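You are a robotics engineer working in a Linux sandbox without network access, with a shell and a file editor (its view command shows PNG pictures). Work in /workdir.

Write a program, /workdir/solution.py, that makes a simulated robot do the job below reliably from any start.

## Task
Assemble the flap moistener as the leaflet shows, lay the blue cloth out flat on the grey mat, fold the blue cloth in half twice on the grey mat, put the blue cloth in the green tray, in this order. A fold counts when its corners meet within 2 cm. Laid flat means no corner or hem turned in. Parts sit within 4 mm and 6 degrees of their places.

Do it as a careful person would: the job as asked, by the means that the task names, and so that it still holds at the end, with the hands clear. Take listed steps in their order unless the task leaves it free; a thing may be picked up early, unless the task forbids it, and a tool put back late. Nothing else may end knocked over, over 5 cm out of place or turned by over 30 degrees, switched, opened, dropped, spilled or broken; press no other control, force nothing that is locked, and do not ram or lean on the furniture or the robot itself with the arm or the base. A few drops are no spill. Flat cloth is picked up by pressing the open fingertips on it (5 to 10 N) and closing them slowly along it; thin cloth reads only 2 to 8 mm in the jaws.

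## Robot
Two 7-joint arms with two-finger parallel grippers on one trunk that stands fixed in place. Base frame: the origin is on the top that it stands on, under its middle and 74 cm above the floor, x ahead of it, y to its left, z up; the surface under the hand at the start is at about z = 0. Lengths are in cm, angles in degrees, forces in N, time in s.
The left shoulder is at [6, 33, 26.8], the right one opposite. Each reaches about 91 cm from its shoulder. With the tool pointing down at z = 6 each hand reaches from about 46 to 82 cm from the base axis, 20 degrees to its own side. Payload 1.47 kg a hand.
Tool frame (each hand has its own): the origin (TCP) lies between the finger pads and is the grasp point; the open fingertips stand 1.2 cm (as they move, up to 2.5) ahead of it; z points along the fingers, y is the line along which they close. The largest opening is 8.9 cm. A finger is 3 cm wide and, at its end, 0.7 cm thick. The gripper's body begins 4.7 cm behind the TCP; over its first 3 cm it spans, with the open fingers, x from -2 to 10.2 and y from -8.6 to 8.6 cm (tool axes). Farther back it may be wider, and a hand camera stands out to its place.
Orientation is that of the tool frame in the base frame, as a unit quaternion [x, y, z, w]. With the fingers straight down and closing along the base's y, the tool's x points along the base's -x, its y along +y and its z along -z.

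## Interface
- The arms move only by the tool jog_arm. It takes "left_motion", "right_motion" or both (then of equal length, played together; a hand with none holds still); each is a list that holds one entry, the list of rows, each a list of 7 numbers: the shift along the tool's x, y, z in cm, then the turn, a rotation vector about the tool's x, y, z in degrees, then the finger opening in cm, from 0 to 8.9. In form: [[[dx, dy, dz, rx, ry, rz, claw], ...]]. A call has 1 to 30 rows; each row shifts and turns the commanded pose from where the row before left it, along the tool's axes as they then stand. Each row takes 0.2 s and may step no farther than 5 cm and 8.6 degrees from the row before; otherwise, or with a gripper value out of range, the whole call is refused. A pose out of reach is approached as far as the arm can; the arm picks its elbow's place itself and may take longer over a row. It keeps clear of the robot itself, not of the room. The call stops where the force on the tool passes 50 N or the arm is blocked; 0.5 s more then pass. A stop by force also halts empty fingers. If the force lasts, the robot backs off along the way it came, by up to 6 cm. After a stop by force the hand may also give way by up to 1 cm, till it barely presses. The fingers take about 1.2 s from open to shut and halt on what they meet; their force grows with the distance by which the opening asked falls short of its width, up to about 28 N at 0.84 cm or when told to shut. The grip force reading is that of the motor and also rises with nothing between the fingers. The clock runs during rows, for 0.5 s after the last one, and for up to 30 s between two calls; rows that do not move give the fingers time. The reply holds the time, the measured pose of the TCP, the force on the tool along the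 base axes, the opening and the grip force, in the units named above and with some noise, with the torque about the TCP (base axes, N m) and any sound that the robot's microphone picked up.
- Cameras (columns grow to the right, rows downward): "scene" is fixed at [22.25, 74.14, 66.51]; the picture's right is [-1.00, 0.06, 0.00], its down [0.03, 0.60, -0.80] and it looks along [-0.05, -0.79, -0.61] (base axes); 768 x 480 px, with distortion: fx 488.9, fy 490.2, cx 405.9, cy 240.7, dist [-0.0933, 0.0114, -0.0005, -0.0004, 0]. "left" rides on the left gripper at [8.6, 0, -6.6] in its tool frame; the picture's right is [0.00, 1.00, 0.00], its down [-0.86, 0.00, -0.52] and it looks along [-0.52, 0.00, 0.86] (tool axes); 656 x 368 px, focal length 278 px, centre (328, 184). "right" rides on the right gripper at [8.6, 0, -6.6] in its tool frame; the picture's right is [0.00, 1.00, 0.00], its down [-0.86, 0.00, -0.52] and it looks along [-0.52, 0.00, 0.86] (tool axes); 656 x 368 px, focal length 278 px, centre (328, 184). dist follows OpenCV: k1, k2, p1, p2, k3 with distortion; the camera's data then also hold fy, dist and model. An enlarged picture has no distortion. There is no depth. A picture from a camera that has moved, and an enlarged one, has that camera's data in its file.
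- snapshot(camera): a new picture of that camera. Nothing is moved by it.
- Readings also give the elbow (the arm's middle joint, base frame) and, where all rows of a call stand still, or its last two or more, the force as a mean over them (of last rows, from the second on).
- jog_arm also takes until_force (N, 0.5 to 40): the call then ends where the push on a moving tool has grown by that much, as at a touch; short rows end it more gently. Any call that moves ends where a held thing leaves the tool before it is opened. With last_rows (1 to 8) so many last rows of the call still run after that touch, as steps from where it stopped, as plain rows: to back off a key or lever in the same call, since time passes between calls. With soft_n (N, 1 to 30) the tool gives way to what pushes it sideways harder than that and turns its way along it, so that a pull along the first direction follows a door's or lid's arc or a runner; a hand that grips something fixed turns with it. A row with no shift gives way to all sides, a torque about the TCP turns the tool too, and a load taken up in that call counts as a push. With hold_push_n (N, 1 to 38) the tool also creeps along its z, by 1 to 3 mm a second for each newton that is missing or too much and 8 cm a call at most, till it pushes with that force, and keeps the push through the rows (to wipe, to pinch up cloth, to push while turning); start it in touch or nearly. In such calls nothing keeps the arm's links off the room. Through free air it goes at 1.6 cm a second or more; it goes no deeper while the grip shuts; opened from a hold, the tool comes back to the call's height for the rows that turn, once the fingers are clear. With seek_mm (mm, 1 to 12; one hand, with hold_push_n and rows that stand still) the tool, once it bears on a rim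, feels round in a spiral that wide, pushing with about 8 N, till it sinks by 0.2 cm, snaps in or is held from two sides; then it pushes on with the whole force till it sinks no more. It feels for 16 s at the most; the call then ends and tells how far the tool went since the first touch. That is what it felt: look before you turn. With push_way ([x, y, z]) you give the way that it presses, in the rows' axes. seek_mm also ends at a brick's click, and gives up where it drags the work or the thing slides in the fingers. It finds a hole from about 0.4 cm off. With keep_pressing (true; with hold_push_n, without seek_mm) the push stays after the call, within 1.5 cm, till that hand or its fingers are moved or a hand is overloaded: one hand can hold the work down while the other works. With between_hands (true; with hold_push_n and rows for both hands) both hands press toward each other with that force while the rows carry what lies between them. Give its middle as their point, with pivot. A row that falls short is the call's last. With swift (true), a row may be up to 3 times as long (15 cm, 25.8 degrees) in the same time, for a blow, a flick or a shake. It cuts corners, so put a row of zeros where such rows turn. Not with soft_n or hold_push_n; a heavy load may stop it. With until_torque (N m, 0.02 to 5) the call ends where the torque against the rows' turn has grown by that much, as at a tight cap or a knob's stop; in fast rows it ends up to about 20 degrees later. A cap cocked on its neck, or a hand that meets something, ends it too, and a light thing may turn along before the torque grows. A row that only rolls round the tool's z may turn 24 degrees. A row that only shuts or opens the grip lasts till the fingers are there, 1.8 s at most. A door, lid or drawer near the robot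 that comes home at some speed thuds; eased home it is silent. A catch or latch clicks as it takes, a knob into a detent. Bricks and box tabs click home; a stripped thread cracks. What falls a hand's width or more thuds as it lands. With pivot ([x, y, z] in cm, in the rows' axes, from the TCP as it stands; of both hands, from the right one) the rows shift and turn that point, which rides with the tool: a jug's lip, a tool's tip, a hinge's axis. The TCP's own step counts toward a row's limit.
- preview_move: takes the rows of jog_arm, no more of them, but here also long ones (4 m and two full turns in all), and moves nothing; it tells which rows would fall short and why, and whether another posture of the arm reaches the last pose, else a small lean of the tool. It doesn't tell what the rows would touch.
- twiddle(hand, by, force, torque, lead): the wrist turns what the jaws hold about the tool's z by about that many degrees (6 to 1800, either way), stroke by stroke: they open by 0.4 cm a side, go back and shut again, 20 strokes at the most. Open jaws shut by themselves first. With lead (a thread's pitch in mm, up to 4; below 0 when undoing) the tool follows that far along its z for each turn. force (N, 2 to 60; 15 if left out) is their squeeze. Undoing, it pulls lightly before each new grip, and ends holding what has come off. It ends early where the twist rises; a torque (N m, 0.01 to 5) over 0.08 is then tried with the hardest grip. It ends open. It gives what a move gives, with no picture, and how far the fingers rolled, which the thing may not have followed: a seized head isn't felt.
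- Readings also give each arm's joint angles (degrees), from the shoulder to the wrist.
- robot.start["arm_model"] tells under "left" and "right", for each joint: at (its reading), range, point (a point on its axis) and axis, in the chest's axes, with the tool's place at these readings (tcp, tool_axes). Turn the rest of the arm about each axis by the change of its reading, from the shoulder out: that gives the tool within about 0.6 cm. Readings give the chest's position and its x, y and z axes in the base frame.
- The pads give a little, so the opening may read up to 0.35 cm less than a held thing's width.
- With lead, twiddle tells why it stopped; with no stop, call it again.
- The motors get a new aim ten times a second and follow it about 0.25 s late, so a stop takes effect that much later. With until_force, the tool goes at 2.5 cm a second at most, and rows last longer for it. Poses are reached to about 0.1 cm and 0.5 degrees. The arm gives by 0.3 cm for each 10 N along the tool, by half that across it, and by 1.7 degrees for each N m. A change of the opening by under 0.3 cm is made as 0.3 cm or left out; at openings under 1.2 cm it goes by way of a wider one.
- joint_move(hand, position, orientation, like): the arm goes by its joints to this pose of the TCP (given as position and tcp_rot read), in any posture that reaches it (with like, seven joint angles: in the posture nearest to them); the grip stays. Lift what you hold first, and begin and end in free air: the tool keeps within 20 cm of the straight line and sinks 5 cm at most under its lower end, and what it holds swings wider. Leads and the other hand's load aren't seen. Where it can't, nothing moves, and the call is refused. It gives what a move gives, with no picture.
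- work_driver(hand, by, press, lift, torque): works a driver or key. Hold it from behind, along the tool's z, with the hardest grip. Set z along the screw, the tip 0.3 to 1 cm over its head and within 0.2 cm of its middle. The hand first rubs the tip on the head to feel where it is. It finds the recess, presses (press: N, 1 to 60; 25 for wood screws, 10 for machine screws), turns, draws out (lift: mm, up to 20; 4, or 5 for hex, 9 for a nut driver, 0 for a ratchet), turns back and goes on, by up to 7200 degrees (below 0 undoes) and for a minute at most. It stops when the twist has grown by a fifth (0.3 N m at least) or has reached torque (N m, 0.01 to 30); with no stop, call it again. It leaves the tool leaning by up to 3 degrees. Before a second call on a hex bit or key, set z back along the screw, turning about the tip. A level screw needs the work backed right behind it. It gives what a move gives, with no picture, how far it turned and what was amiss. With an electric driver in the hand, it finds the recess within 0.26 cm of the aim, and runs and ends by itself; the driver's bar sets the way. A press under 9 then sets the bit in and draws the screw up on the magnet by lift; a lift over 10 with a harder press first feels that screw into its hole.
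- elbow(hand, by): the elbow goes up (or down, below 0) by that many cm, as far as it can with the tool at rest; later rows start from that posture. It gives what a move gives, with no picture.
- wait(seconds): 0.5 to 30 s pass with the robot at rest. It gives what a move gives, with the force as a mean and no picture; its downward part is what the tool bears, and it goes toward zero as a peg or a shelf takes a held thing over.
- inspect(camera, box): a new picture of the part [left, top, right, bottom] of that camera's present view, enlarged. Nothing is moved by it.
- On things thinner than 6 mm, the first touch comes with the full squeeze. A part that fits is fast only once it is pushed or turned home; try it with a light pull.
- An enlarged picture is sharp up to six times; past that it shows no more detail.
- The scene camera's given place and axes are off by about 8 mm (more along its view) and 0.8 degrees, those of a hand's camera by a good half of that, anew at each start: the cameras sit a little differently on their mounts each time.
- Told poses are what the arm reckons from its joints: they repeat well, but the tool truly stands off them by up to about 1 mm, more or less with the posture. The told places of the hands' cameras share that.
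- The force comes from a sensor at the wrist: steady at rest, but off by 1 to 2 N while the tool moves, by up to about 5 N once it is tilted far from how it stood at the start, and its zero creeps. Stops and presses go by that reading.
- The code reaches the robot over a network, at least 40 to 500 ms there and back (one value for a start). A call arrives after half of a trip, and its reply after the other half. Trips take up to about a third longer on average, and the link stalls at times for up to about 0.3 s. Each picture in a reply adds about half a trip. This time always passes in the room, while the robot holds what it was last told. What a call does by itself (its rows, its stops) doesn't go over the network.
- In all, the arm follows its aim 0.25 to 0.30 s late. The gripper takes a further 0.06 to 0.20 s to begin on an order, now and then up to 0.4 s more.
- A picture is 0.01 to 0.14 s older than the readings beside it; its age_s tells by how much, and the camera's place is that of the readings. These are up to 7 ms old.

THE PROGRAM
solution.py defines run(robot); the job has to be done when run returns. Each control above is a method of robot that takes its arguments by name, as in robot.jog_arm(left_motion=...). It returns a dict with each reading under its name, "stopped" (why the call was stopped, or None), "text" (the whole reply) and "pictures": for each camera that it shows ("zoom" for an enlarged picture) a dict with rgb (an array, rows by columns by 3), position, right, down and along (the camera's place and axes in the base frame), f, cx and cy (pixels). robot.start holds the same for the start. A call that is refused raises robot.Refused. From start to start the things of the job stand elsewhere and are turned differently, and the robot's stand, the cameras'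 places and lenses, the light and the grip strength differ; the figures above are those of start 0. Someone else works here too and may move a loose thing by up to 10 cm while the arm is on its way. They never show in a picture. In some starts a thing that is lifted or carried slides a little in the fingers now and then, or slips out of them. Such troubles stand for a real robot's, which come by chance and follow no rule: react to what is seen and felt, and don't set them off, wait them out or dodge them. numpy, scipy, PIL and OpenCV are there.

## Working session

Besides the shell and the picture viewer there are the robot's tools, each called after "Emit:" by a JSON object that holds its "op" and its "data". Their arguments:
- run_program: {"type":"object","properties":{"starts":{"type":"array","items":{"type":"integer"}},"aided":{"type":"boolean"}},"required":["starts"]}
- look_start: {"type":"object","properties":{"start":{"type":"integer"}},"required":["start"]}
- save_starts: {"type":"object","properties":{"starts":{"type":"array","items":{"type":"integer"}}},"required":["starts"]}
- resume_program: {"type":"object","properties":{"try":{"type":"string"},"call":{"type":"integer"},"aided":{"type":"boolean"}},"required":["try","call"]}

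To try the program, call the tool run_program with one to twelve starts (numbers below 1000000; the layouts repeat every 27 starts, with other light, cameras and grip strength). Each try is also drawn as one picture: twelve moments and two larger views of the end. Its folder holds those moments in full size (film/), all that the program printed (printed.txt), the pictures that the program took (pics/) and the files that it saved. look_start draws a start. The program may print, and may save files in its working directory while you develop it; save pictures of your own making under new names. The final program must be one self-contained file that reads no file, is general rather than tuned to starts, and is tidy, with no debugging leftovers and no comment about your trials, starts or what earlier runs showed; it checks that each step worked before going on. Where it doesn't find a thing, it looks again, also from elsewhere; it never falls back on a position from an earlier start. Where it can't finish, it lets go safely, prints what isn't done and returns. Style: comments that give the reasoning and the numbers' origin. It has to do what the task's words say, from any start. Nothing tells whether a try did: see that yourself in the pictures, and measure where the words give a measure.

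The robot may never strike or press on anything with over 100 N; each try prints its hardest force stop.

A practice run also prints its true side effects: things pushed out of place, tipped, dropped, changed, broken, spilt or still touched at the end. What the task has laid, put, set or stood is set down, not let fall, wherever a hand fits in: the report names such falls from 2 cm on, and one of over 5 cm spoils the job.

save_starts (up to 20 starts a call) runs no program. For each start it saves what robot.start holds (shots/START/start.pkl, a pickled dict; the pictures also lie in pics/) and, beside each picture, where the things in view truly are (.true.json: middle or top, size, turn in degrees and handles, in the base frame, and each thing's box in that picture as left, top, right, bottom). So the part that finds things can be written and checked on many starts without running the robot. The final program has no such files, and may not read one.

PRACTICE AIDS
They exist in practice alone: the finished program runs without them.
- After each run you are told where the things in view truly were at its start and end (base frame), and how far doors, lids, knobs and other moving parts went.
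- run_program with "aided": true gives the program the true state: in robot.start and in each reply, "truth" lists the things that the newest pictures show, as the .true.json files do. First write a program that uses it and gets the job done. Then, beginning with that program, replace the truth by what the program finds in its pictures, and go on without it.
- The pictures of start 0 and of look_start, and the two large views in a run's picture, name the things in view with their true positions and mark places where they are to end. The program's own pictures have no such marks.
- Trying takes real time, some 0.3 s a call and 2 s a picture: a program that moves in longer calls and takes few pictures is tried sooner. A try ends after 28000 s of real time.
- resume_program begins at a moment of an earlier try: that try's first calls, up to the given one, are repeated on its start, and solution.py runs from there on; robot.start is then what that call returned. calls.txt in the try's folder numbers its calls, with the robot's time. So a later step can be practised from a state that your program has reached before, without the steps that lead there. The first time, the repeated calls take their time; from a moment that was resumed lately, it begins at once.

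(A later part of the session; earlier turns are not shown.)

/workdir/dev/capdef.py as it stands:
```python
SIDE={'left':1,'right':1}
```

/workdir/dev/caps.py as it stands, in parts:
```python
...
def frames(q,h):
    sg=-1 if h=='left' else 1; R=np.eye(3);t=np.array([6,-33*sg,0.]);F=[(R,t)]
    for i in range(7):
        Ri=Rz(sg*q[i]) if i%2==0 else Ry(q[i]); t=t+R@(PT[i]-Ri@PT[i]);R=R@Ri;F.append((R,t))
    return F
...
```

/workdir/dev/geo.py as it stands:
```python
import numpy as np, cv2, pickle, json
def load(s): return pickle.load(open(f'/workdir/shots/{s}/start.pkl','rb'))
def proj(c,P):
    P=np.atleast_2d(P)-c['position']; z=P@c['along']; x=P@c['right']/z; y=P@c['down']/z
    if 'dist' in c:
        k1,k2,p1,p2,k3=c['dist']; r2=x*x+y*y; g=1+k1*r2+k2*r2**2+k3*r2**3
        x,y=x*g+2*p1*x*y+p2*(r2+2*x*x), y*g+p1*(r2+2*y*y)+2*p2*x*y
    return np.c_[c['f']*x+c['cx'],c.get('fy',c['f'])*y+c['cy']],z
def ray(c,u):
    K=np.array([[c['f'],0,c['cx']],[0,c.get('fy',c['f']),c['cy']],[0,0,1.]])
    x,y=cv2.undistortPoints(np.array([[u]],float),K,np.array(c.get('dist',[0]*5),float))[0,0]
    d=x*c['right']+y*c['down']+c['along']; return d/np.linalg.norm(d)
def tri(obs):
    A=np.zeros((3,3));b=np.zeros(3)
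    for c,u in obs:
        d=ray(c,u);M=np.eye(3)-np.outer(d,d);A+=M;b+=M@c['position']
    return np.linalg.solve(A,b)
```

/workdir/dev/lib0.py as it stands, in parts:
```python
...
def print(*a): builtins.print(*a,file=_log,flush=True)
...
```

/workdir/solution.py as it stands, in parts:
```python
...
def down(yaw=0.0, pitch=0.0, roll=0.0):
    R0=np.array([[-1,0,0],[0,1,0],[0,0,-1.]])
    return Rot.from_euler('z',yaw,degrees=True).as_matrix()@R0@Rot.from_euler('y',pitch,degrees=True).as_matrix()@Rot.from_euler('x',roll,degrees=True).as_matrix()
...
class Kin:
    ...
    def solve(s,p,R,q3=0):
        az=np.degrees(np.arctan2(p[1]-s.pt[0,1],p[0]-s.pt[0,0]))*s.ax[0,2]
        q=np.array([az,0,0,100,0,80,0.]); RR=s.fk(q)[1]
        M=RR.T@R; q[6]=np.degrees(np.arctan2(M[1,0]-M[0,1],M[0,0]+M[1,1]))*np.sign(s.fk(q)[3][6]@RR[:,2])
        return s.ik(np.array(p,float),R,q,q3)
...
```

View /workdir/view/a.png

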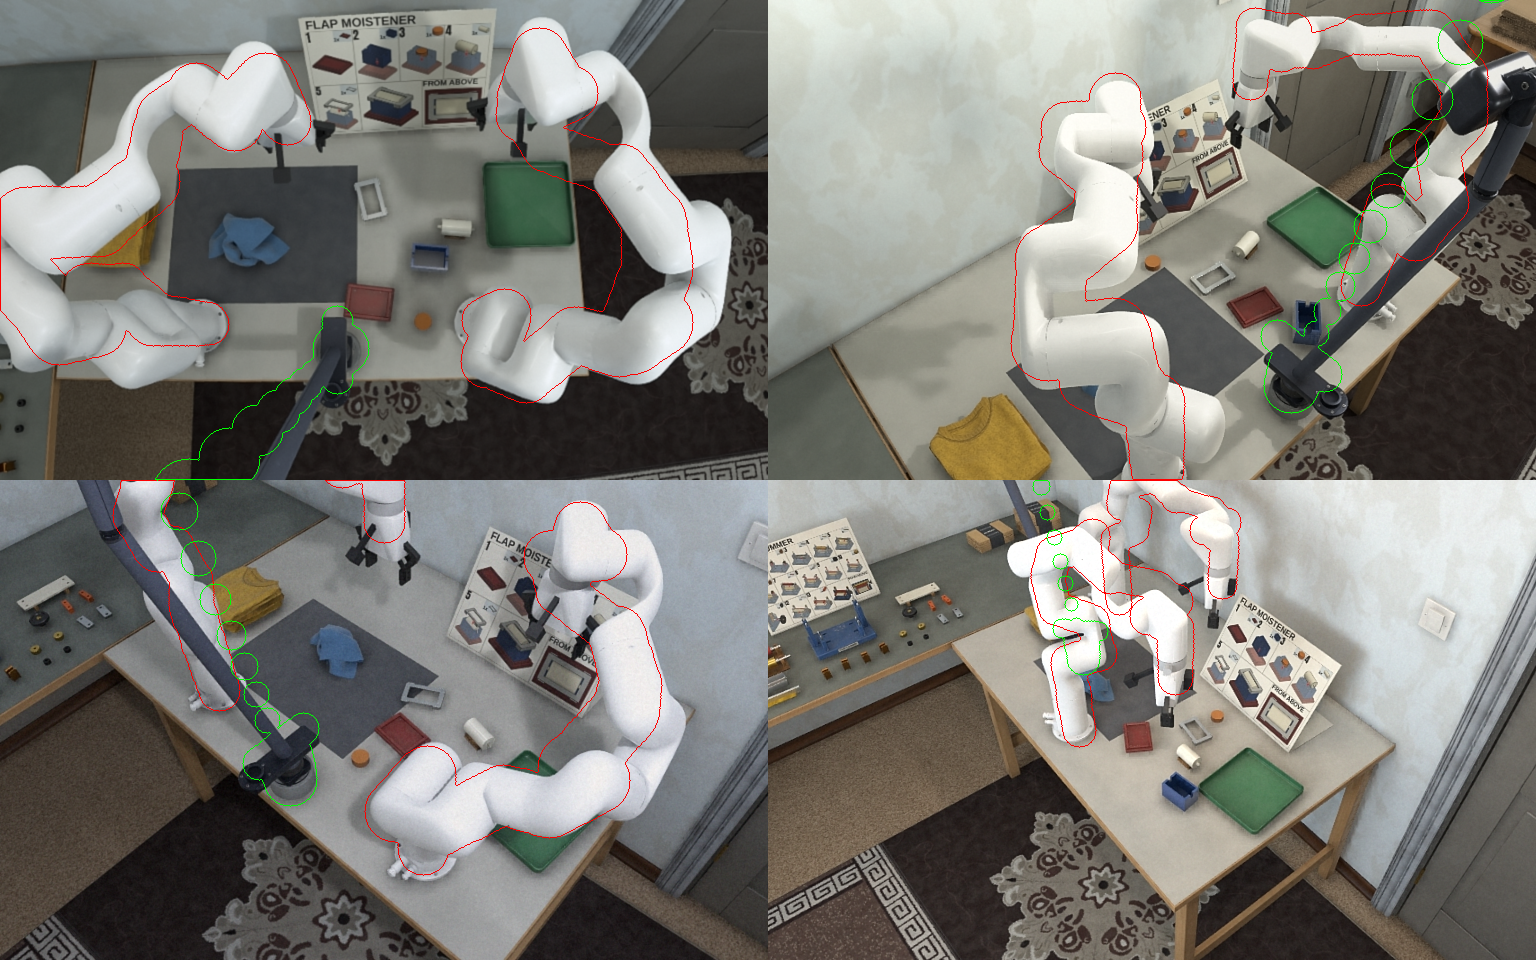

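```bash
cd /workdir; cat > dev/capfit.py <<'E'
import sys; sys.path.insert(0,'dev')
from caps import *
D=[load(s) for s in range(29)]
G=[]
for d in D:
    im=d['pictures']['scene']['rgb'].astype(np.float32); g=im.min(2); G.append(cv2.GaussianBlur(g/np.percentile(g,99),(0,0),1.5))
def samp(k,P,GG=G):
    u,z=proj(D[k]['pictures']['scene'],P); ok=(z>15)&(u[:,0]>0)&(u[:,0]<767)&(u[:,1]>0)&(u[:,1]<479)
    v=u[ok].astype(int); return GG[k][v[:,1],v[:,0]]
for h in('left','right'):
    F=[frames(d[h+'_joint angles'],h) for d in D]
    for l,x,z in [(1,0,26.8),(2,0,32),(2,0,38),(2,0,44),(3,2,52),(3,5.25,56.1),(4,1,60),(4,-2.5,66),(4,-2.5,72),(5,-2.5,80),(5,-2.5,85),(5,-2.5,90.35),(6,-10,90.35)]:
        out=[]
        for y in range(-18,19,3):
            v=np.concatenate([samp(k,(F[k][l][0]@np.array([x,y,z])+F[k][l][1])[None]) for k in range(len(D))]); out.append('%3d'%(100*np.percentile(v,15)))
        print(h,l,'%5.1f %5.1f'%(x,z),' '.join(out))
# mast: darkness
for z in (4,8,10,12,14,16,20,30,40,50,60,70,80,90):
    out=[]
    for x in np.arange(-26,12,2):
        v=np.concatenate([samp(k,np.array([[x,0,z]])) for k in (1,4,5,7,9,10,11,13,14,15,16,17,19,21,24,26,27,28)]); out.append('%3d'%(100*np.percentile(v,85)) if len(v)>2 else '  -')
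    print('mast z',z,' '.join(out))
E
python3 dev/capfit.py
```

```text
left 1   0.0  26.8  34  33  43  66  66  68  70  68  58  41  40  27  25
left 2   0.0  32.0  31  32  33  68  63  64  60  60  51  48  33  33  33
left 2   0.0  38.0  30  31  33  80  79  71  65  56  52  44  44  54  31
left 2   0.0  44.0  22  30  33  65  68  68  60  56  57  42  56  42  43
left 3   2.0  52.0  27  31  30  37  57  60  64  56  55  53  51  35  30
left 3   5.2  56.1  21  41  25  33  63  83  77  74  71  72  64  27  28
left 4   1.0  60.0  24  21  25  16  22  20  28  46  50  76  57  36  37
left 4  -2.5  66.0  19  18  21  25  21  80  88  82  81  81  55  29  28
left 4  -2.5  72.0  23  24  22  21  22  79  95  87  47  44  42  35  34
left 5  -2.5  80.0  25  25  25  27  37  43  52  67  76  47  44  43  38
left 5  -2.5  85.0  24  26  24  39  46  53  52  48  63  72  46  50  46
left 5  -2.5  90.3  27  33  27  39  56  87  85  87  87  77  54  52  55
left 6 -10.0  90.3  47  34  22  48  49  82  93  82  57  54  55  60  60
right 1   0.0  26.8  22  21  21  21  34  62  61  64  65  60  22  15  12
right 2   0.0  32.0  16  18  24  19  16  18  45  47  56  65  21  15  12
right 2   0.0  38.0  11  11  13   9  15  25  68  74  74  79  29  12  12
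right 2   0.0  44.0  11  10  11  12  12  20  67  71  23  18  17  16  13
right 3   2.0  52.0  14  20  22  23  16  36  61  57  64  32  33  17  16
right 3   5.2  56.1  17  25  48  63  65  66  65  86  72  37  33  33  19
right 4   1.0  60.0  17  39  44  66  25  22  25  24  28  17  34  36  41
right 4  -2.5  66.0  36  42  33  93  94  94  92  85  50  19  13  25  14
right 4  -2.5  72.0  26  19  18  13  21  89  93  85  57  26  19  15  21
right 5  -2.5  80.0  31  15  27  25  84  69  51  32  24  24  14  23  18
right 5  -2.5  85.0  33  25  21  70  63  49  53  37  29  30  22  30  31
right 5  -2.5  90.3  29  39  29  84  93  95  95  94  62  26  22  34  28
right 6 -10.0  90.3  32  45  38  31  54  92  93  77  56  41  37  28  26
mast z 4  11  15  16  33  38  41  33  30  27  23  26  24  20  19  23  23  29  58  60
mast z 8  21  14  15  28  38  40  37  39  26  21  22  22  19  21  23  24  33  57  60
mast z 10  21  14  13  33  38  39  34  36  28  24  23  22  20  22  24  24  38  59  60
mast z 12  19  14  14  35  36  37  38  32  29  27  23  23  22  22  24  24  55  58  59
mast z 14  20  12  15  38  35  27  37  36  29  26  25  24  24  24  26  26  55  55  60
mast z 16  27  20  19  31  34  28  38  31  53  58  63  55  24  26  56  42  60  58  60
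mast z 20  16  22  20  20  20  21  34  67  68  68  66  51  24  49  53  56  60  57  56
mast z 30  23  18  19  16  21  29  70  67  60  55  37  29  46  45  48  51  52  53  53
mast z 40  19  19  20  30  67  69  62  64  63  28  51  57  55  52  52  54  56  53  52
mast z 50  29  23  30  64  67  69  55  44  30  63  64  62  57  55  61  58  54  56  59
mast z 60  27  36  36  58  61  60  28  32  66  73  71  64  58  58  57  56  57  50  53
mast z 70  38  26  24  56  46  23  49  61  67  66  66  63  54  57  48  51  38  45  53
mast z 80   -   -  47   -  11  34  14  18  21  45  58  71  70  64  56  55  40  73  59
mast z 90   -   -   -   -   -   -  37  39  24  25  69  74  67  69  52  41  55  59  56
```

```bash
cd /workdir; mkdir -p src; cat > src/a_head.py <<'E'
"""Assemble the flap moistener, lay the blue cloth flat, fold it twice and put it in the tray.

Lengths are in cm, angles in degrees and forces in N, all in the robot's base frame.
"""
import itertools

import cv2
import numpy as np
from scipy import ndimage, optimize
from scipy.spatial.transform import Rotation

UP = np.array([0.0, 0.0, 1.0])
HANDS = ("left", "right")


class Trouble(Exception):
    """A step did not go as planned; the caller looks again and tries anew, or gives up."""


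# ---------------------------------------------------------------------------------------------
# Small geometry
# ---------------------------------------------------------------------------------------------

def unit(v):
    v = np.asarray(v, float)
    return v / max(np.linalg.norm(v), 1e-9)


def dist(a, b):
    return float(np.linalg.norm(np.asarray(a, float) - np.asarray(b, float)))


def wrap(angle, period=360.0):
    return (angle + period / 2) % period - period / 2


def heading(v):
    return float(np.degrees(np.arctan2(v[1], v[0])))


def way(angle):
    """The level unit vector with this heading."""
    return np.array([np.cos(np.radians(angle)), np.sin(np.radians(angle))])


def at(xy, z):
    return np.array([xy[0], xy[1], z], float)


def turn(axis, angle):
    """The matrix of a turn about a unit axis."""
    x, y, z = axis
    k = np.array([[0, -z, y], [z, 0, -x], [-y, x, 0]])
    angle = np.radians(angle)
    return np.eye(3) + np.sin(angle) * k + (1 - np.cos(angle)) * k @ k


def rotvec(matrix):
    return Rotation.from_matrix(matrix).as_rotvec(degrees=True)


def from_rotvec(vector):
    return Rotation.from_rotvec(vector, degrees=True).as_matrix()


def hand_down(side, pitch=0.0, roll=0.0):
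    """Tool axes with the fingers down and the hand's camera standing out toward heading `side`.

    A positive pitch swings the fingertips toward the camera's side, a positive roll swings
    them toward the tool's -y.
    """
    flip = np.diag([1.0, -1.0, -1.0])
    return turn(UP, side) @ flip @ turn((0, 1, 0), pitch) @ turn((1, 0, 0), roll)


class Box:
    """An upright box that the arms keep away from."""

    def __init__(self, xy, yaw, length, width, top, bottom=0.0):
        self.centre = at(xy, (top + bottom) / 2)
        self.axes = turn(UP, yaw)
        self.half = np.array([length, width, top - bottom]) / 2

    def distance(self, points):
        d = np.abs((points - self.centre) @ self.axes) - self.half
        return np.linalg.norm(np.maximum(d, 0), axis=1) + np.minimum(d.max(axis=1), 0)


class Wall:
    """The half space beyond an upright plane."""

    def __init__(self, xy, normal):
        self.xy, self.normal = np.asarray(xy, float), unit(normal)

    def distance(self, points):
        return (self.xy - points[:, :2]) @ self.normal


E
cat > src/b_arm.py <<'E'
# ---------------------------------------------------------------------------------------------
# The arms: kinematics, clearance and paths
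# ---------------------------------------------------------------------------------------------

FULL_OPEN = 8.9
CAMERA_AT = np.array([8.6, 0.0, -6.6])     # the hand's camera in tool axes, from the data sheet
CAMERA_LEAN = 31.2                         # it looks this far across the tool's z

# Capsules (link, from, to, radius) round the right arm stretched upward, from the foot of its
# first axis, fitted to its outline in the scene camera. The left arm is its mirror image.
LINK_SHAPES = [
    (0, (0, 0, 2), (0, 0, 16), 5.4), (1, (0, 0, 16), (0, 0, 27), 5.0),
    (2, (0, 0, 27), (0, 6.5, 27), 4.8), (2, (0, 6.5, 27), (0, 6.5, 37), 4.6),
    (2, (0, 6.5, 37), (0, 0, 41), 4.6), (3, (0, 0, 41), (0, 0, 50), 4.6),
    (3, (0, 0, 50), (5, 0, 56), 4.6), (4, (5, 0, 56), (5, -8, 56), 4.6),
    (4, (5, -8, 56), (-2.5, -7, 65), 4.4), (4, (-2.5, -7, 65), (-2.5, 0, 68), 4.4),
    (5, (-2.5, 0, 68), (-2.5, 0, 76), 4.2), (5, (-2.5, 0, 76), (-2.5, -6, 84), 3.2),
    (5, (-2.5, -6, 84), (-2.5, -6, 90), 3.4), (6, (-2.5, -2, 90), (-2.5, 2, 90), 4.2),
    (6, (-2.5, 0, 90), (-10, 0, 90), 4.2), (6, (-10, 0, 90), (-10, 0, 101), 4.2)]
# The camera mast between the arms: its foot, its bracket and its pole, measured likewise.
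MAST_SHAPES = [((0, 0, 0), (0, 0, 6), 6.0), ((-8, 0, 11.5), (3.5, 0, 11.5), 3.8),
               ((-1, 0, 14), (-18, 0, 80), 2.6)]


def beads(a, b, radius):
    """A capsule as a row of spheres (x, y, z, radius)."""
    count = int(np.ceil(dist(a, b) / radius)) + 1
    return np.c_[np.linspace(a, b, count), np.full(count, radius)]


def gap(a, b):
    """The least distance between two sets of spheres."""
    d = np.linalg.norm(a[:, None, :3] - b[None, :, :3], axis=2)
    return float((d - a[:, None, 3] - b[None, :, 3]).min())


MAST = np.vstack([beads(*shape) for shape in MAST_SHAPES])


def tip_lead(opening):
    """How far the fingertips stand ahead of the TCP.

    The fingers ride on 5.5 cm links: 1.2 cm when open, 2.5 cm at most, as touching the top
    confirms.
    """
    return 5.5 * np.sqrt(1 - ((opening - 1.807) / 11) ** 2) - 3.004


def hand_shape(opening):
    """Spheres round the gripper in tool axes: the fingers, and the rest with the camera."""
    tip, half = tip_lead(opening), opening / 2
    fingers = [(x, s * (half + out), tip - back, out) for s in (-1, 1) for x in (-1.1, 0, 1.1)
               for back, out in ((0.35, 0.35), (1.4, 0.4), (2.8, 0.6))]
    rest = [(0, s * (half + out), z, r) for s in (-1, 1)
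            for out, z, r in ((1.2, tip - 5.0, 1.7), (2.3, -6.5, 1.9))]
    rest += [(0, -2, -9.5, 3.8), (0, 2, -9.5, 3.8), (0, 0, -13, 4.0), (-4.5, 0, -10, 2.6),
             (8.4, 0, -6.9, 2.2), (5.5, 0, -9.5, 1.6)]
    return np.array(fingers), np.array(rest)


class Arm:
    """One arm's model and its present state."""

    def __init__(self, name, start):
        self.name = name
        model, chest = start["arm_model"][name], np.array(start["chest position"])
        self.limits = np.array(model["range"])
        # Refer the told model to the posture with all joints at zero.
        self.points = np.array(model["point"]) + chest
        self.axes = np.array([unit(a) for a in model["axis"]])
        self.tcp = np.array(model["tcp"]) + chest
        self.tool = Rotation.from_matrix(np.array(model["tool_axes"]).T).as_matrix()
        self.tcp, self.tool, self.points, self.axes, _ = self.chain(-np.array(model["at"]))
        self.base = self.points[0, :2]
        self.mirror = np.sign(self.axes[0, 2])
        foot, flip = at(self.base, 0), np.array([1, self.mirror, 1])
        shapes = [(link, beads(foot + flip * a, foot + flip * b, r))
                  for link, a, b, r in LINK_SHAPES]
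        self.link_of = np.concatenate([np.full(len(s), link) for link, s in shapes])
        self.shape = np.vstack([s for _, s in shapes])
        self.read(start)
        self.aim_p, self.aim_r, self.claw = self.p, self.r, FULL_OPEN

    def read(self, reply):
        name = self.name
        self.p = np.array(reply[name + "_position"])
        self.r = Rotation.from_quat(reply[name + "_tcp_rot"]).as_matrix()
        self.q = np.array(reply[name + "_joint angles"])
        self.force = np.array(reply[name + "_wrist_force"])
        self.opening = reply[name + "_opening"]

    def chain(self, q):
        """The tool's pose, the joints' points and axes, and each link's motion from zero."""
        r, t, points, axes, links = np.eye(3), np.zeros(3), [], [], []
        for point, axis, angle in zip(self.points, self.axes, q):
            links.append((r, t))
            points.append(r @ point + t)
            axes.append(r @ axis)
            r = r @ turn(axis, angle)
            t = points[-1] - r @ point
        return r @ self.tcp + t, r @ self.tool, np.array(points), np.array(axes), links

    def follow(self, p, r, q):
        """Joint angles near q for this pose, with joint 3 (the elbow's swing) kept; or None."""
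        q, free = np.array(q, float), [0, 1, 3, 4, 5, 6]
        for _ in range(40):
            now_p, now_r, points, axes, _ = self.chain(q)
            miss = np.r_[(p - now_p) / 30, np.radians(rotvec(r @ now_r.T))]
            if np.abs(miss).max() < 2e-3:
                inside = (q > self.limits[:, 0] + 3) & (q < self.limits[:, 1] - 3)
                return q if inside.all() else None
            jac = np.r_[np.cross(axes, now_p - points).T / 30, axes.T][:, free]
            step = jac.T @ np.linalg.solve(jac @ jac.T + 1e-3 * np.eye(6), miss)
            q[free] += np.degrees(step * min(1, 0.5 / np.abs(step).max()))
        return None

    def posture(self, p, r, swing=0.0):
        """The elbow-up posture for this pose, or None. Joint 7 is 0 with the camera outward."""
        wrist = p - 24.7 * r[:, 2]
        outward = heading(wrist[:2] - self.base)
        side = heading(r[:2, 0] + np.array([-r[1, 1], r[0, 1]]))
        q = [self.mirror * outward - swing, 0, swing, 110, 0, 70,
             np.clip(self.mirror * wrap(outward - side), -165, 165)]
        return self.follow(np.asarray(p, float), r, q)

    def spheres(self, q, opening):
        """The links, the gripper's body and the fingers as spheres in the base frame."""
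        p, r, _, _, links = self.chain(q)
        arm = self.shape.copy()
        for index, (link_r, link_t) in enumerate(links):
            own = self.link_of == index
            arm[own, :3] = arm[own, :3] @ link_r.T + link_t
        fingers, body = hand_shape(opening)
        for part in (fingers, body):
            part[:, :3] = part[:, :3] @ r.T + p
        return arm, body, fingers


E
cat > src/c_robot.py <<'E'
class Rig:
    """Both arms, with what is known of the things round them."""

    def __init__(self, robot):
        self.robot = robot
        self.arms = {name: Arm(name, robot.start) for name in HANDS}
        self.obstacles = {}

    def other(self, arm):
        return self.arms["left" if arm.name == "right" else "right"]

    # ---- clearance ----

    def clearance(self, arm, q, opening, skip=(), other=None, load=None):
        """The least gap of the arm in posture q to the room, the mast, itself and `other`.

        `other` holds the other arm's spheres and `load` those of a held thing, in tool axes.
        Gaps to the robot count 1 cm less, as its own guard keeps about that margin.
        """
        if q is None:
            return -99.0
        links, body, fingers = arm.spheres(q, opening)
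        hand = np.vstack([body, fingers])
        if load is not None:
            p, r = arm.chain(q)[:2]
            hand = np.vstack([hand, np.c_[load[:, :3] @ r.T + p, load[:, 3]]])
        moving = np.vstack([links[arm.link_of >= 2], hand])
        least = min(gap(moving, MAST), gap(hand, links[arm.link_of <= 3]),
                    gap(links[arm.link_of == 6], links[arm.link_of <= 2]) + 1.0) - 1.0
        if other is not None:
            least = min(least, gap(moving, other) - 1.0)
        least = min(least, float((body[:, 2] - body[:, 3]).min()) + 1.0)
        for name, thing in self.obstacles.items():
            if name not in skip:
                least = min(least, float((thing.distance(moving[:, :3]) - moving[:, 3]).min()))
        return least

    def bulk(self, arm, q=None, opening=None):
        """All of an arm's spheres, as it stands or in posture q."""
        return np.vstack(arm.spheres(arm.q if q is None else q,
                                     arm.claw if opening is None else opening))

    def best_posture(self, arm, p, r, opening, skip=(), other=None, enough=2.5):
        """(clearance, posture) for a pose; the elbow swings aside only where that gains room."""
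        best = (-99.0, None)
        for swing in (0, 30, -30):
            q = arm.posture(p, r, swing)
            room = self.clearance(arm, q, opening, skip, other) - (0.7 if swing else 0)
            if room > best[0]:
                best = (room, q)
            if room >= enough or (q is None and swing == 0):
                break
        return best

    # ---- calls ----

    def take(self, reply):
        for arm in self.arms.values():
            arm.read(reply)
        return reply

    def jog(self, paths, **options):
        """Lead one or both hands through {arm: [(position, axes, opening), ...]}.

        Returns why the robot stopped, or None; raises Trouble where an arm fell short.
        """
        count = max(len(path) for path in paths.values())
        for first in range(0, count, 30):
            motions = {}
            for arm, path in paths.items():
                rows = []
                for index in range(first, min(first + 30, count)):
                    p, r, claw = path[min(index, len(path) - 1)]
                    rows.append([*(arm.aim_r.T @ (p - arm.aim_p)).tolist(),
                                 *rotvec(arm.aim_r.T @ r).tolist(), float(claw)])
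                    arm.aim_p, arm.aim_r, arm.claw = p, r, claw
                motions[arm.name + "_motion"] = [rows]
            reply = self.take(self.robot.jog_arm(**motions, **options))
            short = "out of reach" in reply["text"]
            for arm in paths:
                astray = dist(arm.aim_p, arm.p) > 0.7
                if short or astray or reply["stopped"] or "hold_push_n" in options:
                    arm.aim_p, arm.aim_r = arm.p, arm.r
            if reply["stopped"]:
                return reply["stopped"]
            if short and any(dist(arm.p, path[min(first + 29, len(path) - 1)][0]) > 0.7
                             for arm, path in paths.items()):
                raise Trouble("an arm cannot reach its aim")
        return None

    @staticmethod
    def line(start, end, step=4.0, count=None):
        """Poses along the straight way between two (position, axes, opening)."""
        (p0, r0, c0), (p1, r1, c1) = start, end
        swing = rotvec(r0.T @ r1)
        count = count or int(max(1, np.ceil(dist(p0, p1) / step),
                                 np.ceil(np.linalg.norm(swing) / 8.0)))
        return [(p0 + (np.asarray(p1) - p0) * s, r0 @ from_rotvec(swing * s), c0 + (c1 - c0) * s)
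                for s in np.arange(1, count + 1) / count]

    def move(self, arm, p=None, r=None, claw=None, step=4.0, **options):
        """Go straight to a pose; what is left out stays as it is."""
        claw = arm.claw if claw is None else claw
        end = (arm.aim_p if p is None else np.asarray(p, float),
               arm.aim_r if r is None else r, claw)
        return self.jog({arm: self.line((arm.aim_p, arm.aim_r, claw), end, step)}, **options)

    def move_both(self, stations, step=3.0, **options):
        """Lead hands in step through stations, each {arm: (position, axes, opening)}."""
        now = {arm: (arm.aim_p, arm.aim_r, arm.claw) for arm in stations[0]}
        paths = {arm: [] for arm in now}
        for station in stations:
            count = max(len(self.line(now[arm], station[arm], step)) for arm in now)
            for arm in now:
                paths[arm] += self.line(now[arm], station[arm], count=count)
            now = station
        return self.jog(paths, **options)

    def settle(self, arm, p, r, within=0.03):
        """Trim the pose until the joints report it: a plain move may end 1 mm and 0.5 deg off."""
        for _ in range(3):
            if dist(arm.p, p) < within and np.linalg.norm(rotvec(arm.r.T @ r)) < 0.3:
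                break
            arm.aim_p, arm.aim_r = arm.p, arm.r
            self.move(arm, p, r)

    def repose(self, arm, q):
        """Bring the arm into posture q by its joints."""
        p, r = arm.chain(q)[:2]
        try:
            self.take(self.robot.joint_move(
                hand=arm.name, position=p.tolist(), like=q.tolist(),
                orientation=Rotation.from_matrix(r).as_quat().tolist()))
        except self.robot.Refused as refusal:
            raise Trouble(f"the {arm.name} arm cannot change its posture: {refusal}") from None
        arm.aim_p, arm.aim_r = (p, r) if dist(p, arm.p) < 0.5 else (arm.p, arm.r)

    # ---- ways through the room ----

    def sweep(self, arm, q0, q1):
        """Postures from q0 to q1, so close together that each is one row from the last."""
        count = 1
        while True:
            qs = np.linspace(q0, q1, count + 1)
            poses = [arm.chain(q)[:2] for q in qs]
            worst = max(max(dist(a[0], b[0]) / 4.2, np.linalg.norm(rotvec(a[1].T @ b[1])) / 7.8)
                        for a, b in zip(poses, poses[1:]))
            if worst <= 1:
                return list(qs[1:])
            count = max(count + 1, int(count * worst))

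    def climb(self, arm, q, height):
        """Postures that take the tool straight up from q to this height, or None."""
        p, r = arm.chain(q)[:2]
        qs = [q]
        if height > p[2] + 0.2:
            for z in np.linspace(p[2], height, int(np.ceil((height - p[2]) / 4)) + 1)[1:]:
                qs.append(arm.follow(at(p, z), r, qs[-1]))
                if qs[-1] is None:
                    return None
        return qs

    def route(self, arm, goal, opening, skip=(), load=None):
        """(clearance, postures) of the lowest safe way: up, across by the joints, and down."""
        other = self.bulk(self.other(arm))

        def room(q):
            return self.clearance(arm, q, opening, skip, other, load)

        start = arm.follow(arm.aim_p, arm.aim_r, arm.q)
        start = arm.q if start is None else start
        ends = min(room(start), room(goal))
        low = min(arm.p[2], arm.chain(goal)[0][2])
        best = (-99.0, None)
        for height in [low] + [h for h in (9, 13, 18, 24, 31, 38, 45) if h > low + 1]:
            rise, fall = self.climb(arm, start, height), self.climb(arm, goal, height)
            if rise is None or fall is None:
                continue
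            for across in self.crossings(arm, rise[-1], fall[-1]):
                if min(arm.chain(q)[0][2] for q in across) < min(height - 1.0, 14):
                    continue
                least = min(min(room(q) for q in across),
                            min(room(q) for q in rise + fall) + max(0.0, 2.0 - ends))
                if least > best[0]:
                    best = (least, rise[1:] + across + fall[-2::-1])
                if least >= min(2.0, max(ends, 1.0)):
                    return best
        return best

    def crossings(self, arm, q0, q1):
        """Ways between two postures: direct, then bowed outward round the mast or the base."""
        yield self.sweep(arm, q0, q1)
        middle = (q0 + q1) / 2
        p, r = arm.chain(middle)[:2]
        for shift in (at(unit(p[:2] - arm.base) * 12, 0), np.array([12.0, 0, 0])):
            via = arm.follow(p + shift, r, middle)
            if via is not None:
                yield self.sweep(arm, q0, via) + self.sweep(arm, via, q1)

    def travel(self, arm, p, r, claw=None, skip=(), load=None, goal=None):
        """Take the hand to a pose anywhere, round the known obstacles."""
        claw = arm.claw if claw is None else claw
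        p, widest = np.asarray(p, float), max(claw, arm.opening)
        if goal is None:
            goal = self.best_posture(arm, p, r, claw, skip, self.bulk(self.other(arm)))[1]
        if goal is None:
            raise Trouble(f"the {arm.name} arm does not reach {np.round(p)}")
        room, postures = self.route(arm, goal, widest, skip, load)
        if room < 0:
            raise Trouble(f"the {arm.name} arm has no free way to {np.round(p)}")
        path = [(*arm.chain(q)[:2], claw) for q in postures[:-1]] + [(p, r, claw)]
        path = [pose for a, b in zip([(arm.aim_p, arm.aim_r, claw)] + path, path)
                for pose in self.line(a, b, 4.8)]
        stopped = self.jog({arm: path})
        if stopped:
            raise Trouble(stopped)
        # The robot picks the elbow's place itself; bring it back where it has wandered.
        if abs(arm.q[2] - goal[2]) > 28:
            self.repose(arm, goal)


E
cat > dev/devlib.py <<'E'
# ---- DEV ONLY ----
import builtins, pickle, time
_log = open('log.txt', 'w')
np.set_printoptions(precision=2, suppress=True, linewidth=200)
def log(*a): builtins.print(*a, file=_log, flush=True)
class Spy:
    def __init__(s, robot):
        s._r = robot; s.start = robot.start; s.Refused = robot.Refused; s.T = {}; s.n = 0; s.calls = open('spy.txt', 'w'); s.t0 = time.time(); s.note(robot.start); s.pics = []
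        s.keep('start', robot.start)
    def note(s, r):
        for x in r.get('truth', []): s.T.setdefault(x['name'], {}).update(x)
        if 'left_position' in r: s.last = r
    def keep(s, tag, r):
        for c, p in r.get('pictures', {}).items():
            q = {k: v for k, v in p.items() if k != 'rgb'}; q['png'] = cv2.imencode('.png', p['rgb'][..., ::-1])[1]
            s.pics.append(dict(n=s.n, tag=tag, cam=c, pic=q, truth=r.get('truth'), read={k: v for k, v in s.last.items() if k.startswith(('left_', 'right_', 'time'))}))
            pickle.dump(s.pics[-1], open('pics.pkl', 'ab'))
    def __getattr__(s, name):
        f = getattr(s._r, name)
        def call(**k):
            s.n += 1
            try: r = f(**k)
            except s._r.Refused as e:
                builtins.print(s.n, name, 'REFUSED', e, file=s.calls, flush=True); raise
            s.note(r); s.keep(k.get('camera', name), r)
            hs = [h for h in HANDS if h + '_motion' in k or k.get('hand') == h]
            o = {a: b for a, b in k.items() if not a.endswith('_motion') and a not in ('position', 'orientation', 'like', 'hand')}
            msg = [x[:170] for x in r['text'].split('\n') if 'left_position' in r and not x.startswith(('left_', 'right_', 'chest', 'time_s')) and 'joints allow' not in x]
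            builtins.print(s.n, '%.0f' % (time.time() - s.t0), r.get('time_s', ''), name, o, *['%s%d p%s f%s o%s q%s' % (h[0].upper(), len(k[h + '_motion'][0]) if h + '_motion' in k else 0, r[h + '_position'], r[h + '_wrist_force'], r[h + '_opening'], [int(x) for x in r[h + '_joint angles']]) for h in hs if h + '_position' in r], *msg, file=s.calls, flush=True)
            return r
        return call
def truth_obstacles(rig, T):
    for n, x in T.items():
        if 'centre' in x and 'size' in x and 'cloth' not in n:
            sz = x['size'] if n != 'white roller' else [3.8, 8.8, 4.2]
            rig.obstacles[n] = Box(x['centre'][:2], x['yaw'], sz[0], sz[1], x['foot_top_z'][1])
    if 'grey mat' in T and 'moistener leaflet' in T:
        m = np.array(T['grey mat']['top'][:2]); n = way(T['grey mat']['yaw'] + 90)
        if n @ (np.array(T['moistener leaflet']['centre'][:2]) - m) < 0: n = -n
        rig.obstacles['wall'] = Wall(m + 48.5 * n, n)
def cam_pose(eye, side, lean=0.0):
    r = hand_down(side, CAMERA_LEAN - lean)
    return np.asarray(eye, float) - r @ CAMERA_AT, r
E
cat > dev/exp1.py <<'E'
def pinch(rig, arm, xy, side, o=4.0, f=7, skip=()):
    r = hand_down(side)
    rig.travel(arm, at(xy, 10), r, o, skip)
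    rig.move(arm, at(xy, tip_lead(o) + 1.0))
    rig.move(arm, at(xy, tip_lead(o) - 0.6), step=0.3, until_force=3)
    rig.jog({arm: [(arm.aim_p, arm.aim_r, c) for c in [o, o] + list(np.linspace(o, 0, 9)) + [0]]}, hold_push_n=f)
    log('pinch', arm.name, arm.p, arm.opening)
def pick_grip(rig, xy, along, arms=None, o=4.0):
    opts = []
    for arm in arms or rig.arms.values():
        for d in (0, 20, -20, 45, -45, 90):
            for s in (90, -90):
                side = along + s + d
                rooms = [rig.best_posture(arm, at(xy, z), hand_down(side), o) for z in (2.6, 20)]
                room = min(x[0] for x in rooms)
                if room > -50: opts.append((min(room, 3) - abs(d) / 40 - abs(rooms[0][1][6]) / 200, arm.name, side, room))
    opts.sort(reverse=True); log('grip', xy, opts[:2]); return rig.arms[opts[0][1]], opts[0][2]
def cloth(robot, tag=''):
    t = robot.T['blue cloth']; log(tag, 'cloth', t['own_corners'], t['lies_open'], t['top_z']); return np.array(t['own_corners'])
def run(robot):
    robot = Spy(robot); rig = Rig(robot); L, R = rig.arms['left'], rig.arms['right']
    homes = {L: cam_pose([32, 24, 52], 0), R: cam_pose([32, -24, 52], 0)}
    for arm in sorted(homes, key=lambda a: -gap(rig.bulk(a, a.posture(*homes[a])), rig.bulk(rig.other(a)))):
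        rig.move(arm, at(arm.p, 38))
    for arm in sorted(homes, key=lambda a: -gap(rig.bulk(a, a.posture(*homes[a])), rig.bulk(rig.other(a)))):
        rig.repose(arm, arm.posture(*homes[arm]))
    for c in ('left', 'right', 'scene'): robot.snapshot(camera=c)
    truth_obstacles(rig, robot.T); log(list(rig.obstacles), robot.T['grey mat'])
    oc = cloth(robot); c = np.array(robot.T['blue cloth']['centre'][:2])
    d = unit(c - oc[1, :2]); p = oc[1, :2] + 2 * d
    arm, side = pick_grip(rig, p, heading(d)); o = rig.other(arm)
    pinch(rig, arm, p, side)
    for z in (12, 20):
        rig.move(arm, at(p, z), step=2); robot.snapshot(camera=o.name); cloth(robot, z)
    rig.move(arm, at(p - 8 * d + [4, 0], 14), step=2); robot.snapshot(camera=o.name); cloth(robot, 'out')
    rig.move(arm, at(p - 12 * d + [6, 0], 3.5), step=2); rig.move(arm, claw=4); rig.move(arm, at(arm.p, 22)); robot.snapshot(camera=arm.name); cloth(robot, 'down')
E
cat src/a_head.py src/b_arm.py src/c_robot.py dev/devlib.py dev/exp1.py > solution.py
python3 - <<'E'
import os,pickle,time
os.chdir('/tmp'); exec(open('/workdir/solution.py').read())
class Rb: pass
for s in (13,3,6):
    rb=Rb(); rb.start=pickle.load(open(f'/workdir/shots/{s}/start.pkl','rb')); rig=Rig(rb)
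    for a,y in zip(rig.arms.values(),(24,-24)):
        t=time.time(); p,r=cam_pose([32,y,52],0); q=a.posture(p,r); print(s,a.name,p,q,rig.clearance(a,q,8.9),time.time()-t, (r@np.array([-0.52,0,0.856])))
        t=time.time(); x=rig.route(a,q,8.9); print(x[0],len(x[1]),time.time()-t)
E
```

```text
13 left [28.06 24.   41.9 ] [ 42.5  -66.79   0.   140.86 -20.68  82.38  40.96] 17.802961254738673 0.0017275810241699219 [-0.  0. -1.]
17.802961254738673 25 0.025628089904785156
13 right [ 28.06 -24.    41.9 ] [ 42.53 -66.75   0.   140.85 -20.69  82.38  40.99] 17.8029399406047 0.0014731884002685547 [-0.  0. -1.]
15.700946269871409 25 0.026066303253173828
3 left [28.06 24.   41.9 ] [ 42.54 -66.84   0.   140.87 -20.69  82.42  40.98] 17.784745075591026 0.0014934539794921875 [-0.  0. -1.]
17.784745075591026 24 0.021512746810913086
3 right [ 28.06 -24.    41.9 ] [ 42.63 -66.8    0.   140.86 -20.73  82.44  41.07] 17.791561688556108 0.0014548301696777344 [-0.  0. -1.]
6.771177487502715 25 0.025258302688598633
6 left [28.06 24.   41.9 ] [ 42.5  -66.76   0.   140.87 -20.69  82.35  40.97] 17.802963818710897 0.0014705657958984375 [-0.  0. -1.]
11.672859026635358 25 0.025371313095092773
6 right [ 28.06 -24.    41.9 ] [ 42.49 -66.79   0.   140.87 -20.68  82.36  40.95] 17.802971258212583 0.0014142990112304688 [-0.  0. -1.]
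17.802971258212583 25 0.02518153190612793
```

```bash
cd /workdir; python3 - <<'E'
s=open('dev/exp1.py').read()
a=s.index("    homes = "); b=s.index("    for c in ('left'")
s=s[:a]+'''    start_up(rig)
'''+s[b:]
s=s.replace("def run(robot):",'''def start_up(rig):
    L, R = rig.arms['left'], rig.arms['right']
    homes = {L: (np.array([34., 18, 36]), hand_down(-15, 10)), R: (np.array([34., -18, 36]), hand_down(15, 10))}
    for arm in sorted(homes, key=lambda a: -gap(rig.bulk(a, a.posture(*homes[a])), rig.bulk(rig.other(a)))):
        if arm.p[2] < 34: rig.move(arm, at(arm.p, 36))
        rig.repose(arm, arm.posture(*homes[arm]))
def run(robot):''')
open('dev/exp1.py','w').write(s)
E
cat src/a_head.py src/b_arm.py src/c_robot.py dev/devlib.py dev/exp1.py > solution.py
```

```text
(no output)
```

Emit:
{"op": "run_program", "data": {"starts": [8,6,0,20], "aided": true}}

```text
start 8: the program crashed; ended at 10 s after 7 calls; force stops 0; side effects: none; picture: runs/007_start8/film.png
truly, at the start (base frame, cm): moistener foot middle [26.1, -35.0, 0.8], turned 104.0 degrees; blue well middle [41.0, -55.2, 2.6], turned 144.0 degrees; felt wick middle [49.0, -23.8, 0.9], turned 147.0 degrees; white roller middle [42.1, -42.0, 2.2], turned 47.0 degrees; steel collar middle [43.0, -30.4, 0.6], turned 126.0 degrees; blue cloth middle [7.1, -14.3, 2.7], its own corners [[4.7, -15.5, 0.1], [16.2, -20.2, 0.4], [4.2, -16.8, 4.2], [-2.1, -11.6, 0.1]], 18% lying open; grey mat top [13.6, -9.0, 0.0], turned -45.0 degrees; green tray top [60.3, -50.9, 0.4], turned -39.0 degrees; moistener leaflet middle [63.4, -13.7, 13.3], turned -47.0 degrees; roller chock middle [42.2, -41.8, 0.6], turned -43.0 degrees; green tray middle [60.3, -50.9, 1.1], turned -39.0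 degrees
truly, at the end (base frame, cm): moistener foot middle [26.1, -35.0, 0.8], turned 104.0 degrees; blue well middle [41.0, -55.2, 2.6], turned 144.0 degrees; felt wick middle [49.0, -23.8, 0.9], turned 147.0 degrees; white roller middle [42.1, -42.0, 2.2], turned 47.0 degrees; steel collar middle [43.0, -30.4, 0.6], turned 126.0 degrees; blue cloth middle [7.1, -14.3, 2.7], its own corners [[4.7, -15.5, 0.1], [16.2, -20.2, 0.4], [4.2, -16.8, 4.2], [-2.1, -11.6, 0.1]], 18% lying open; grey mat top [13.6, -9.0, 0.0], turned -45.0 degrees; green tray top [60.3, -50.9, 0.4], turned -39.0 degrees; moistener leaflet middle [63.4, -13.7, 13.3], turned -47.0 degrees; roller chock middle [42.2, -41.8, 0.6], turned -43.0 degrees
Traceback (most recent call last):
  File "solution.py", line 534, in run
    pinch(rig, arm, p, side)
    ~~~~~^^^^^^^^^^^^^^^^^^^
  File "solution.py", line 503, in pinch
    rig.travel(arm, at(xy, 10), r, o, skip)
    ~~~~~~~~~~^^^^^^^^^^^^^^^^^^^^^^^^^^^^^
  File "solution.py", line 446, in travel
    raise Trouble(f"the {arm.name} arm has no free way to {np.round(p)}")
<run_path>.Trouble: the left arm has no free way to [ 15. -19.  10.]

start 6: the program ran to its end; ended at 30 s after 21 calls; force stops 0; side effects: none; picture: runs/007_start6/film.png
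truly, at the start (base frame, cm): moistener foot middle [46.1, 12.2, 0.8], turned 31.0 degrees; blue well middle [48.9, 32.4, 2.6], turned 53.0 degrees; felt wick middle [60.2, 22.5, 0.9], turned -66.0 degrees; white roller middle [39.4, 44.5, 2.2], turned 143.0 degrees; steel collar middle [36.3, 24.8, 0.6], turned -70.0 degrees; blue cloth middle [20.0, 0.9, 2.6], its own corners [[21.3, -3.1, 1.6], [29.0, 7.0, 0.2], [24.6, -2.3, 3.0], [14.4, -7.9, 0.1]], 21% lying open; grey mat top [16.0, 6.6, 0.0], turned 45.0 degrees; green tray top [58.7, 52.0, 0.4], turned 39.0 degrees; moistener leaflet middle [26.9, 58.4, 13.3], turned 39.0 degrees; roller chock middle [39.3, 44.6, 0.6], turned 52.0 degrees; green tray middle [58.7, 52.0, 1.1], turned 39.0 degrees
truly, at the end (base frame, cm): moistener foot middle [46.1, 12.2, 0.8], turned 31.0 degrees; blue well middle [48.9, 32.4, 2.6], turned 53.0 degrees; felt wick middle [60.2, 22.5, 0.9], turned -66.0 degrees; white roller middle [39.4, 44.5, 2.2], turned 143.0 degrees; steel collar middle [36.3, 24.8, 0.6], turned -70.0 degrees; blue cloth middle [28.9, 6.3, 1.1], its own corners [[28.7, 0.1, 0.1], [43.3, 13.3, 1.1], [26.6, 6.1, 0.2], [13.6, -3.3, 0.4]], 59% lying open; grey mat top [16.0, 6.6, 0.0], turned 45.0 degrees; green tray top [58.7, 52.0, 0.4], turned 39.0 degrees; roller chock middle [39.3, 44.6, 0.6], turned 52.0 degrees

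start 0: the program crashed; ended at 33 s after 20 calls; force stops 0; side effects: none; picture: runs/007_start0/film.png
truly, at the start (base frame, cm): moistener foot middle [4.8, -13.0, 0.8], turned -59.0 degrees; blue well middle [19.0, -33.0, 2.6], turned -69.0 degrees; felt wick middle [42.0, -31.9, 0.9], turned -134.0 degrees; white roller middle [28.2, -31.8, 2.2], turned 1.0 degrees; steel collar middle [34.0, -18.2, 0.6], turned -23.0 degrees; blue cloth middle [29.0, 13.5, 2.4], its own corners [[24.6, 15.4, 0.1], [26.5, 2.8, 0.3], [25.1, 12.8, 6.0], [27.4, 24.1, 0.1]], 23% lying open; green tray top [24.7, -52.2, 0.4], turned -89.0 degrees; green tray middle [24.7, -52.2, 1.1], turned -89.0 degrees; moistener leaflet middle [62.2, -27.9, 13.3], turned -101.0 degrees; roller chock middle [28.4, -31.8, 0.6], turned -89.0 degrees; light switch rocker middle [77.3, -66.0, 45.3], turned to 7.0 degrees (shut -7.0, open 7.0)
truly, at the end (base frame, cm): moistener foot middle [4.8, -13.0, 0.8], turned -59.0 degrees; blue well middle [19.0, -33.0, 2.6], turned -69.0 degrees; felt wick middle [42.0, -31.9, 0.9], turned -134.0 degrees; white roller middle [28.2, -31.8, 2.2], turned 1.0 degrees; steel collar middle [34.0, -18.2, 0.6], turned -23.0 degrees; blue cloth middle [29.5, 7.5, 1.3], its own corners [[23.1, 10.6, 0.1], [30.1, -7.5, 0.1], [32.7, 10.7, 0.2], [27.9, 24.2, 0.1]], 56% lying open; grey mat top [28.3, 9.0, 0.0], turned -90.0 degrees; green tray top [24.7, -52.2, 0.4], turned -89.0 degrees; roller chock middle [28.4, -31.8, 0.6], turned -89.0 degrees; moistener leaflet middle [62.2, -27.9, 13.3], turned -101.0 degrees
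truly, parts that move: light switch rocker turns from -7 (shut) to 7 (open) degrees: 7 at the start, 7 to 7 on the way, 7 at the end
Traceback (most recent call last):
  File "solution.py", line 538, in run
    rig.move(arm, at(p - 12 * d + [6, 0], 3.5), step=2); rig.move(arm, claw=4); rig.move(arm, at(arm.p, 22)); robot.snapshot(camera=arm.name); cloth(robot, 'down')
                                                                                ~~~~~~~~^^^^^^^^^^^^^^^^^^^^
  File "solution.py", line 342, in move
    return self.jog({arm: self.line((arm.aim_p, arm.aim_r, claw), end, step)}, **options)
           ~~~~~~~~^^^^^^^^^^^^^^^^^^^^^^^^^^^^^^^^^^^^^^^^^^^^^^^^^^^^^^^^^^^^^^^^^^^^^^
  File "solution.py", line 324, in jog
    raise Trouble("an arm cannot reach its aim")
<run_path>.Trouble: an arm cannot reach its aim

start 20: the program ran to its end; ended at 38 s after 21 calls; force stops 0; side effects: none; picture: runs/007_start20/film.png
truly, at the start (base frame, cm): moistener foot middle [16.2, -2.3, 0.8], turned 66.0 degrees; blue well middle [20.2, -18.7, 2.6], turned -66.0 degrees; felt wick middle [42.0, -7.3, 0.9], turned -39.0 degrees; white roller middle [42.8, -18.8, 2.2], turned 34.0 degrees; steel collar middle [32.2, -4.3, 0.6], turned -10.0 degrees; blue cloth middle [31.3, 26.6, 2.1], its own corners [[28.0, 27.6, 0.1], [31.1, 15.6, 0.2], [28.5, 27.5, 4.7], [28.5, 38.4, 0.2]], 27% lying open; grey mat top [28.3, 24.0, 0.0], turned -90.0 degrees; green tray top [31.8, -38.0, 0.4], turned -89.0 degrees; moistener leaflet middle [59.5, -15.5, 13.3], turned -93.0 degrees; roller chock middle [43.0, -18.7, 0.6], turned -56.0 degrees; green tray middle [31.8, -38.0, 1.1], turned -89.0 degrees
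truly, at the end (base frame, cm): moistener foot middle [16.2, -2.3, 0.8], turned 66.0 degrees; blue well middle [20.2, -18.7, 2.6], turned -66.0 degrees; felt wick middle [42.0, -7.3, 0.9], turned -39.0 degrees; white roller middle [42.8, -18.8, 2.2], turned 34.0 degrees; steel collar middle [32.2, -4.3, 0.6], turned -10.0 degrees; blue cloth middle [33.5, 19.4, 1.1], its own corners [[28.6, 20.7, 0.1], [35.9, 3.0, 0.1], [49.8, 20.8, 0.1], [26.2, 35.3, 0.2]], 58% lying open; grey mat top [28.3, 24.0, 0.0], turned -90.0 degrees; green tray top [31.8, -38.0, 0.4], turned -89.0 degrees; roller chock middle [43.0, -18.7, 0.6], turned -56.0 degrees; moistener leaflet middle [59.5, -15.5, 13.3], turned -93.0 degrees; green tray middle [31.8, -38.0, 1.1], turned -89.0 degrees
```

```bash
cd /workdir; for d in $(ls -d runs/* | tail -4); do echo $d; cut -c1-220 $d/log.txt | tail -n +2; tail -1 $d/spy.txt | cut -c1-60; grep -E "reach|REFUSED" $d/spy.txt | cut -c1-400; done
```

```text
runs/007_start0
 cloth [[24.6, 15.4, 0.1], [26.5, 2.8, 0.3], [25.1, 12.8, 6.0], [27.4, 24.1, 0.1]] 0.23 6.6
grip [26.96  4.75] [(np.float64(2.798526272456819), 'left', -13.150948680944708, 4.514511013611787), (np.float64(2.6295147763180777), 'right', -13.150948680944708, 4.5082433409902825)]
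pinch left [27.09  4.69  2.61] 0.24
12 cloth [[24.7, 15.3, 0.1], [26.9, 4.7, 9.1], [28.0, 13.9, 3.9], [27.7, 24.2, 0.1]] 0.28 10.5
20 cloth [[22.3, 11.7, 0.1], [26.8, 4.7, 17.0], [31.8, 11.6, 0.2], [27.8, 24.2, 0.1]] 0.35 18.5
out cloth [[22.9, 11.2, 0.1], [29.1, -3.1, 11.0], [32.0, 11.3, 0.2], [27.8, 24.2, 0.1]] 0.47 12.5
20 55 32.9 jog_arm {} L5 p[30.04, -6.76, 13.98] f[0.2, 0.1, 
20 55 32.9 jog_arm {} L5 p[30.04, -6.76, 13.98] f[0.2, 0.1, -0.3] o3.96 q[35, 6, 23, 125, -3, 48, 48] left hand out of reach, approached as far as the arm can: row 3 (row 3: the arm would meet the other arm; short by 0.5 cm and 0.0 degrees)
runs/007_start20
 cloth [[28.0, 27.6, 0.1], [31.1, 15.6, 0.2], [28.5, 27.5, 4.7], [28.5, 38.4, 0.2]] 0.27 5.5
grip [31.14 17.6 ] [(np.float64(2.8478873000337264), 'left', -1.0416266760099688, 4.51526554550474), (np.float64(2.67691319066766), 'right', -1.0416266760099688, 4.525367842422562)]
pinch left [31.21 17.6   2.69] 0.25
12 cloth [[28.0, 26.6, 0.1], [31.4, 16.7, 8.1], [31.4, 24.5, 4.2], [28.9, 38.5, 0.2]] 0.32 10.1
20 cloth [[26.9, 23.8, 0.1], [31.5, 16.7, 16.1], [41.9, 26.2, 1.7], [28.9, 38.5, 0.2]] 0.38 18.1
out cloth [[28.1, 22.3, 0.1], [35.4, 8.7, 10.2], [48.3, 19.3, 0.1], [27.6, 37.1, 0.1]] 0.51 12.2
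down cloth [[28.6, 20.7, 0.1], [35.9, 3.0, 0.1], [49.8, 20.8, 0.1], [26.2, 35.3, 0.2]] 0.58 4.5
21 59  snapshot {'camera': 'left'}
runs/007_start6
 cloth [[21.3, -3.1, 1.6], [29.0, 7.0, 0.2], [24.6, -2.3, 3.0], [14.4, -7.9, 0.1]] 0.21 7.0
grip [27.34  5.88] [(np.float64(2.979543764891695), 'left', -55.87145292585484, 4.514609186151771), (np.float64(2.685415386044079), 'right', -235.87145292585484, 4.519991445379671)]
pinch left [27.4   5.78  2.66] 0.29
12 cloth [[21.4, -2.2, 0.1], [27.1, 6.3, 9.2], [26.5, -0.6, 3.6], [14.1, -7.5, 0.1]] 0.21 10.1
20 cloth [[26.3, -0.5, 0.1], [27.1, 6.3, 17.2], [22.4, 3.5, 4.5], [17.3, -6.5, 0.1]] 0.31 18.2
out cloth [[26.7, 0.0, 0.1], [37.7, 10.7, 11.3], [24.8, 5.5, 0.4], [13.9, -4.0, 0.1]] 0.48 12.2
down cloth [[28.7, 0.1, 0.1], [43.3, 13.3, 1.1], [26.6, 6.1, 0.2], [13.6, -3.3, 0.4]] 0.59 3.8
21 53  snapshot {'camera': 'left'}
runs/007_start8
 cloth [[4.7, -15.5, 0.1], [16.2, -20.2, 0.4], [4.2, -16.8, 4.2], [-2.1, -11.6, 0.1]] 0.18 7.9
grip [ 14.52 -19.11] [(np.float64(2.788731985278233), 'left', 237.042575142885, 4.527130723743759), (np.float64(2.388720308791661), 'left', 257.04257514288497, 4.527213254127507)]
7 9  snapshot {'camera': 'scene'}
```

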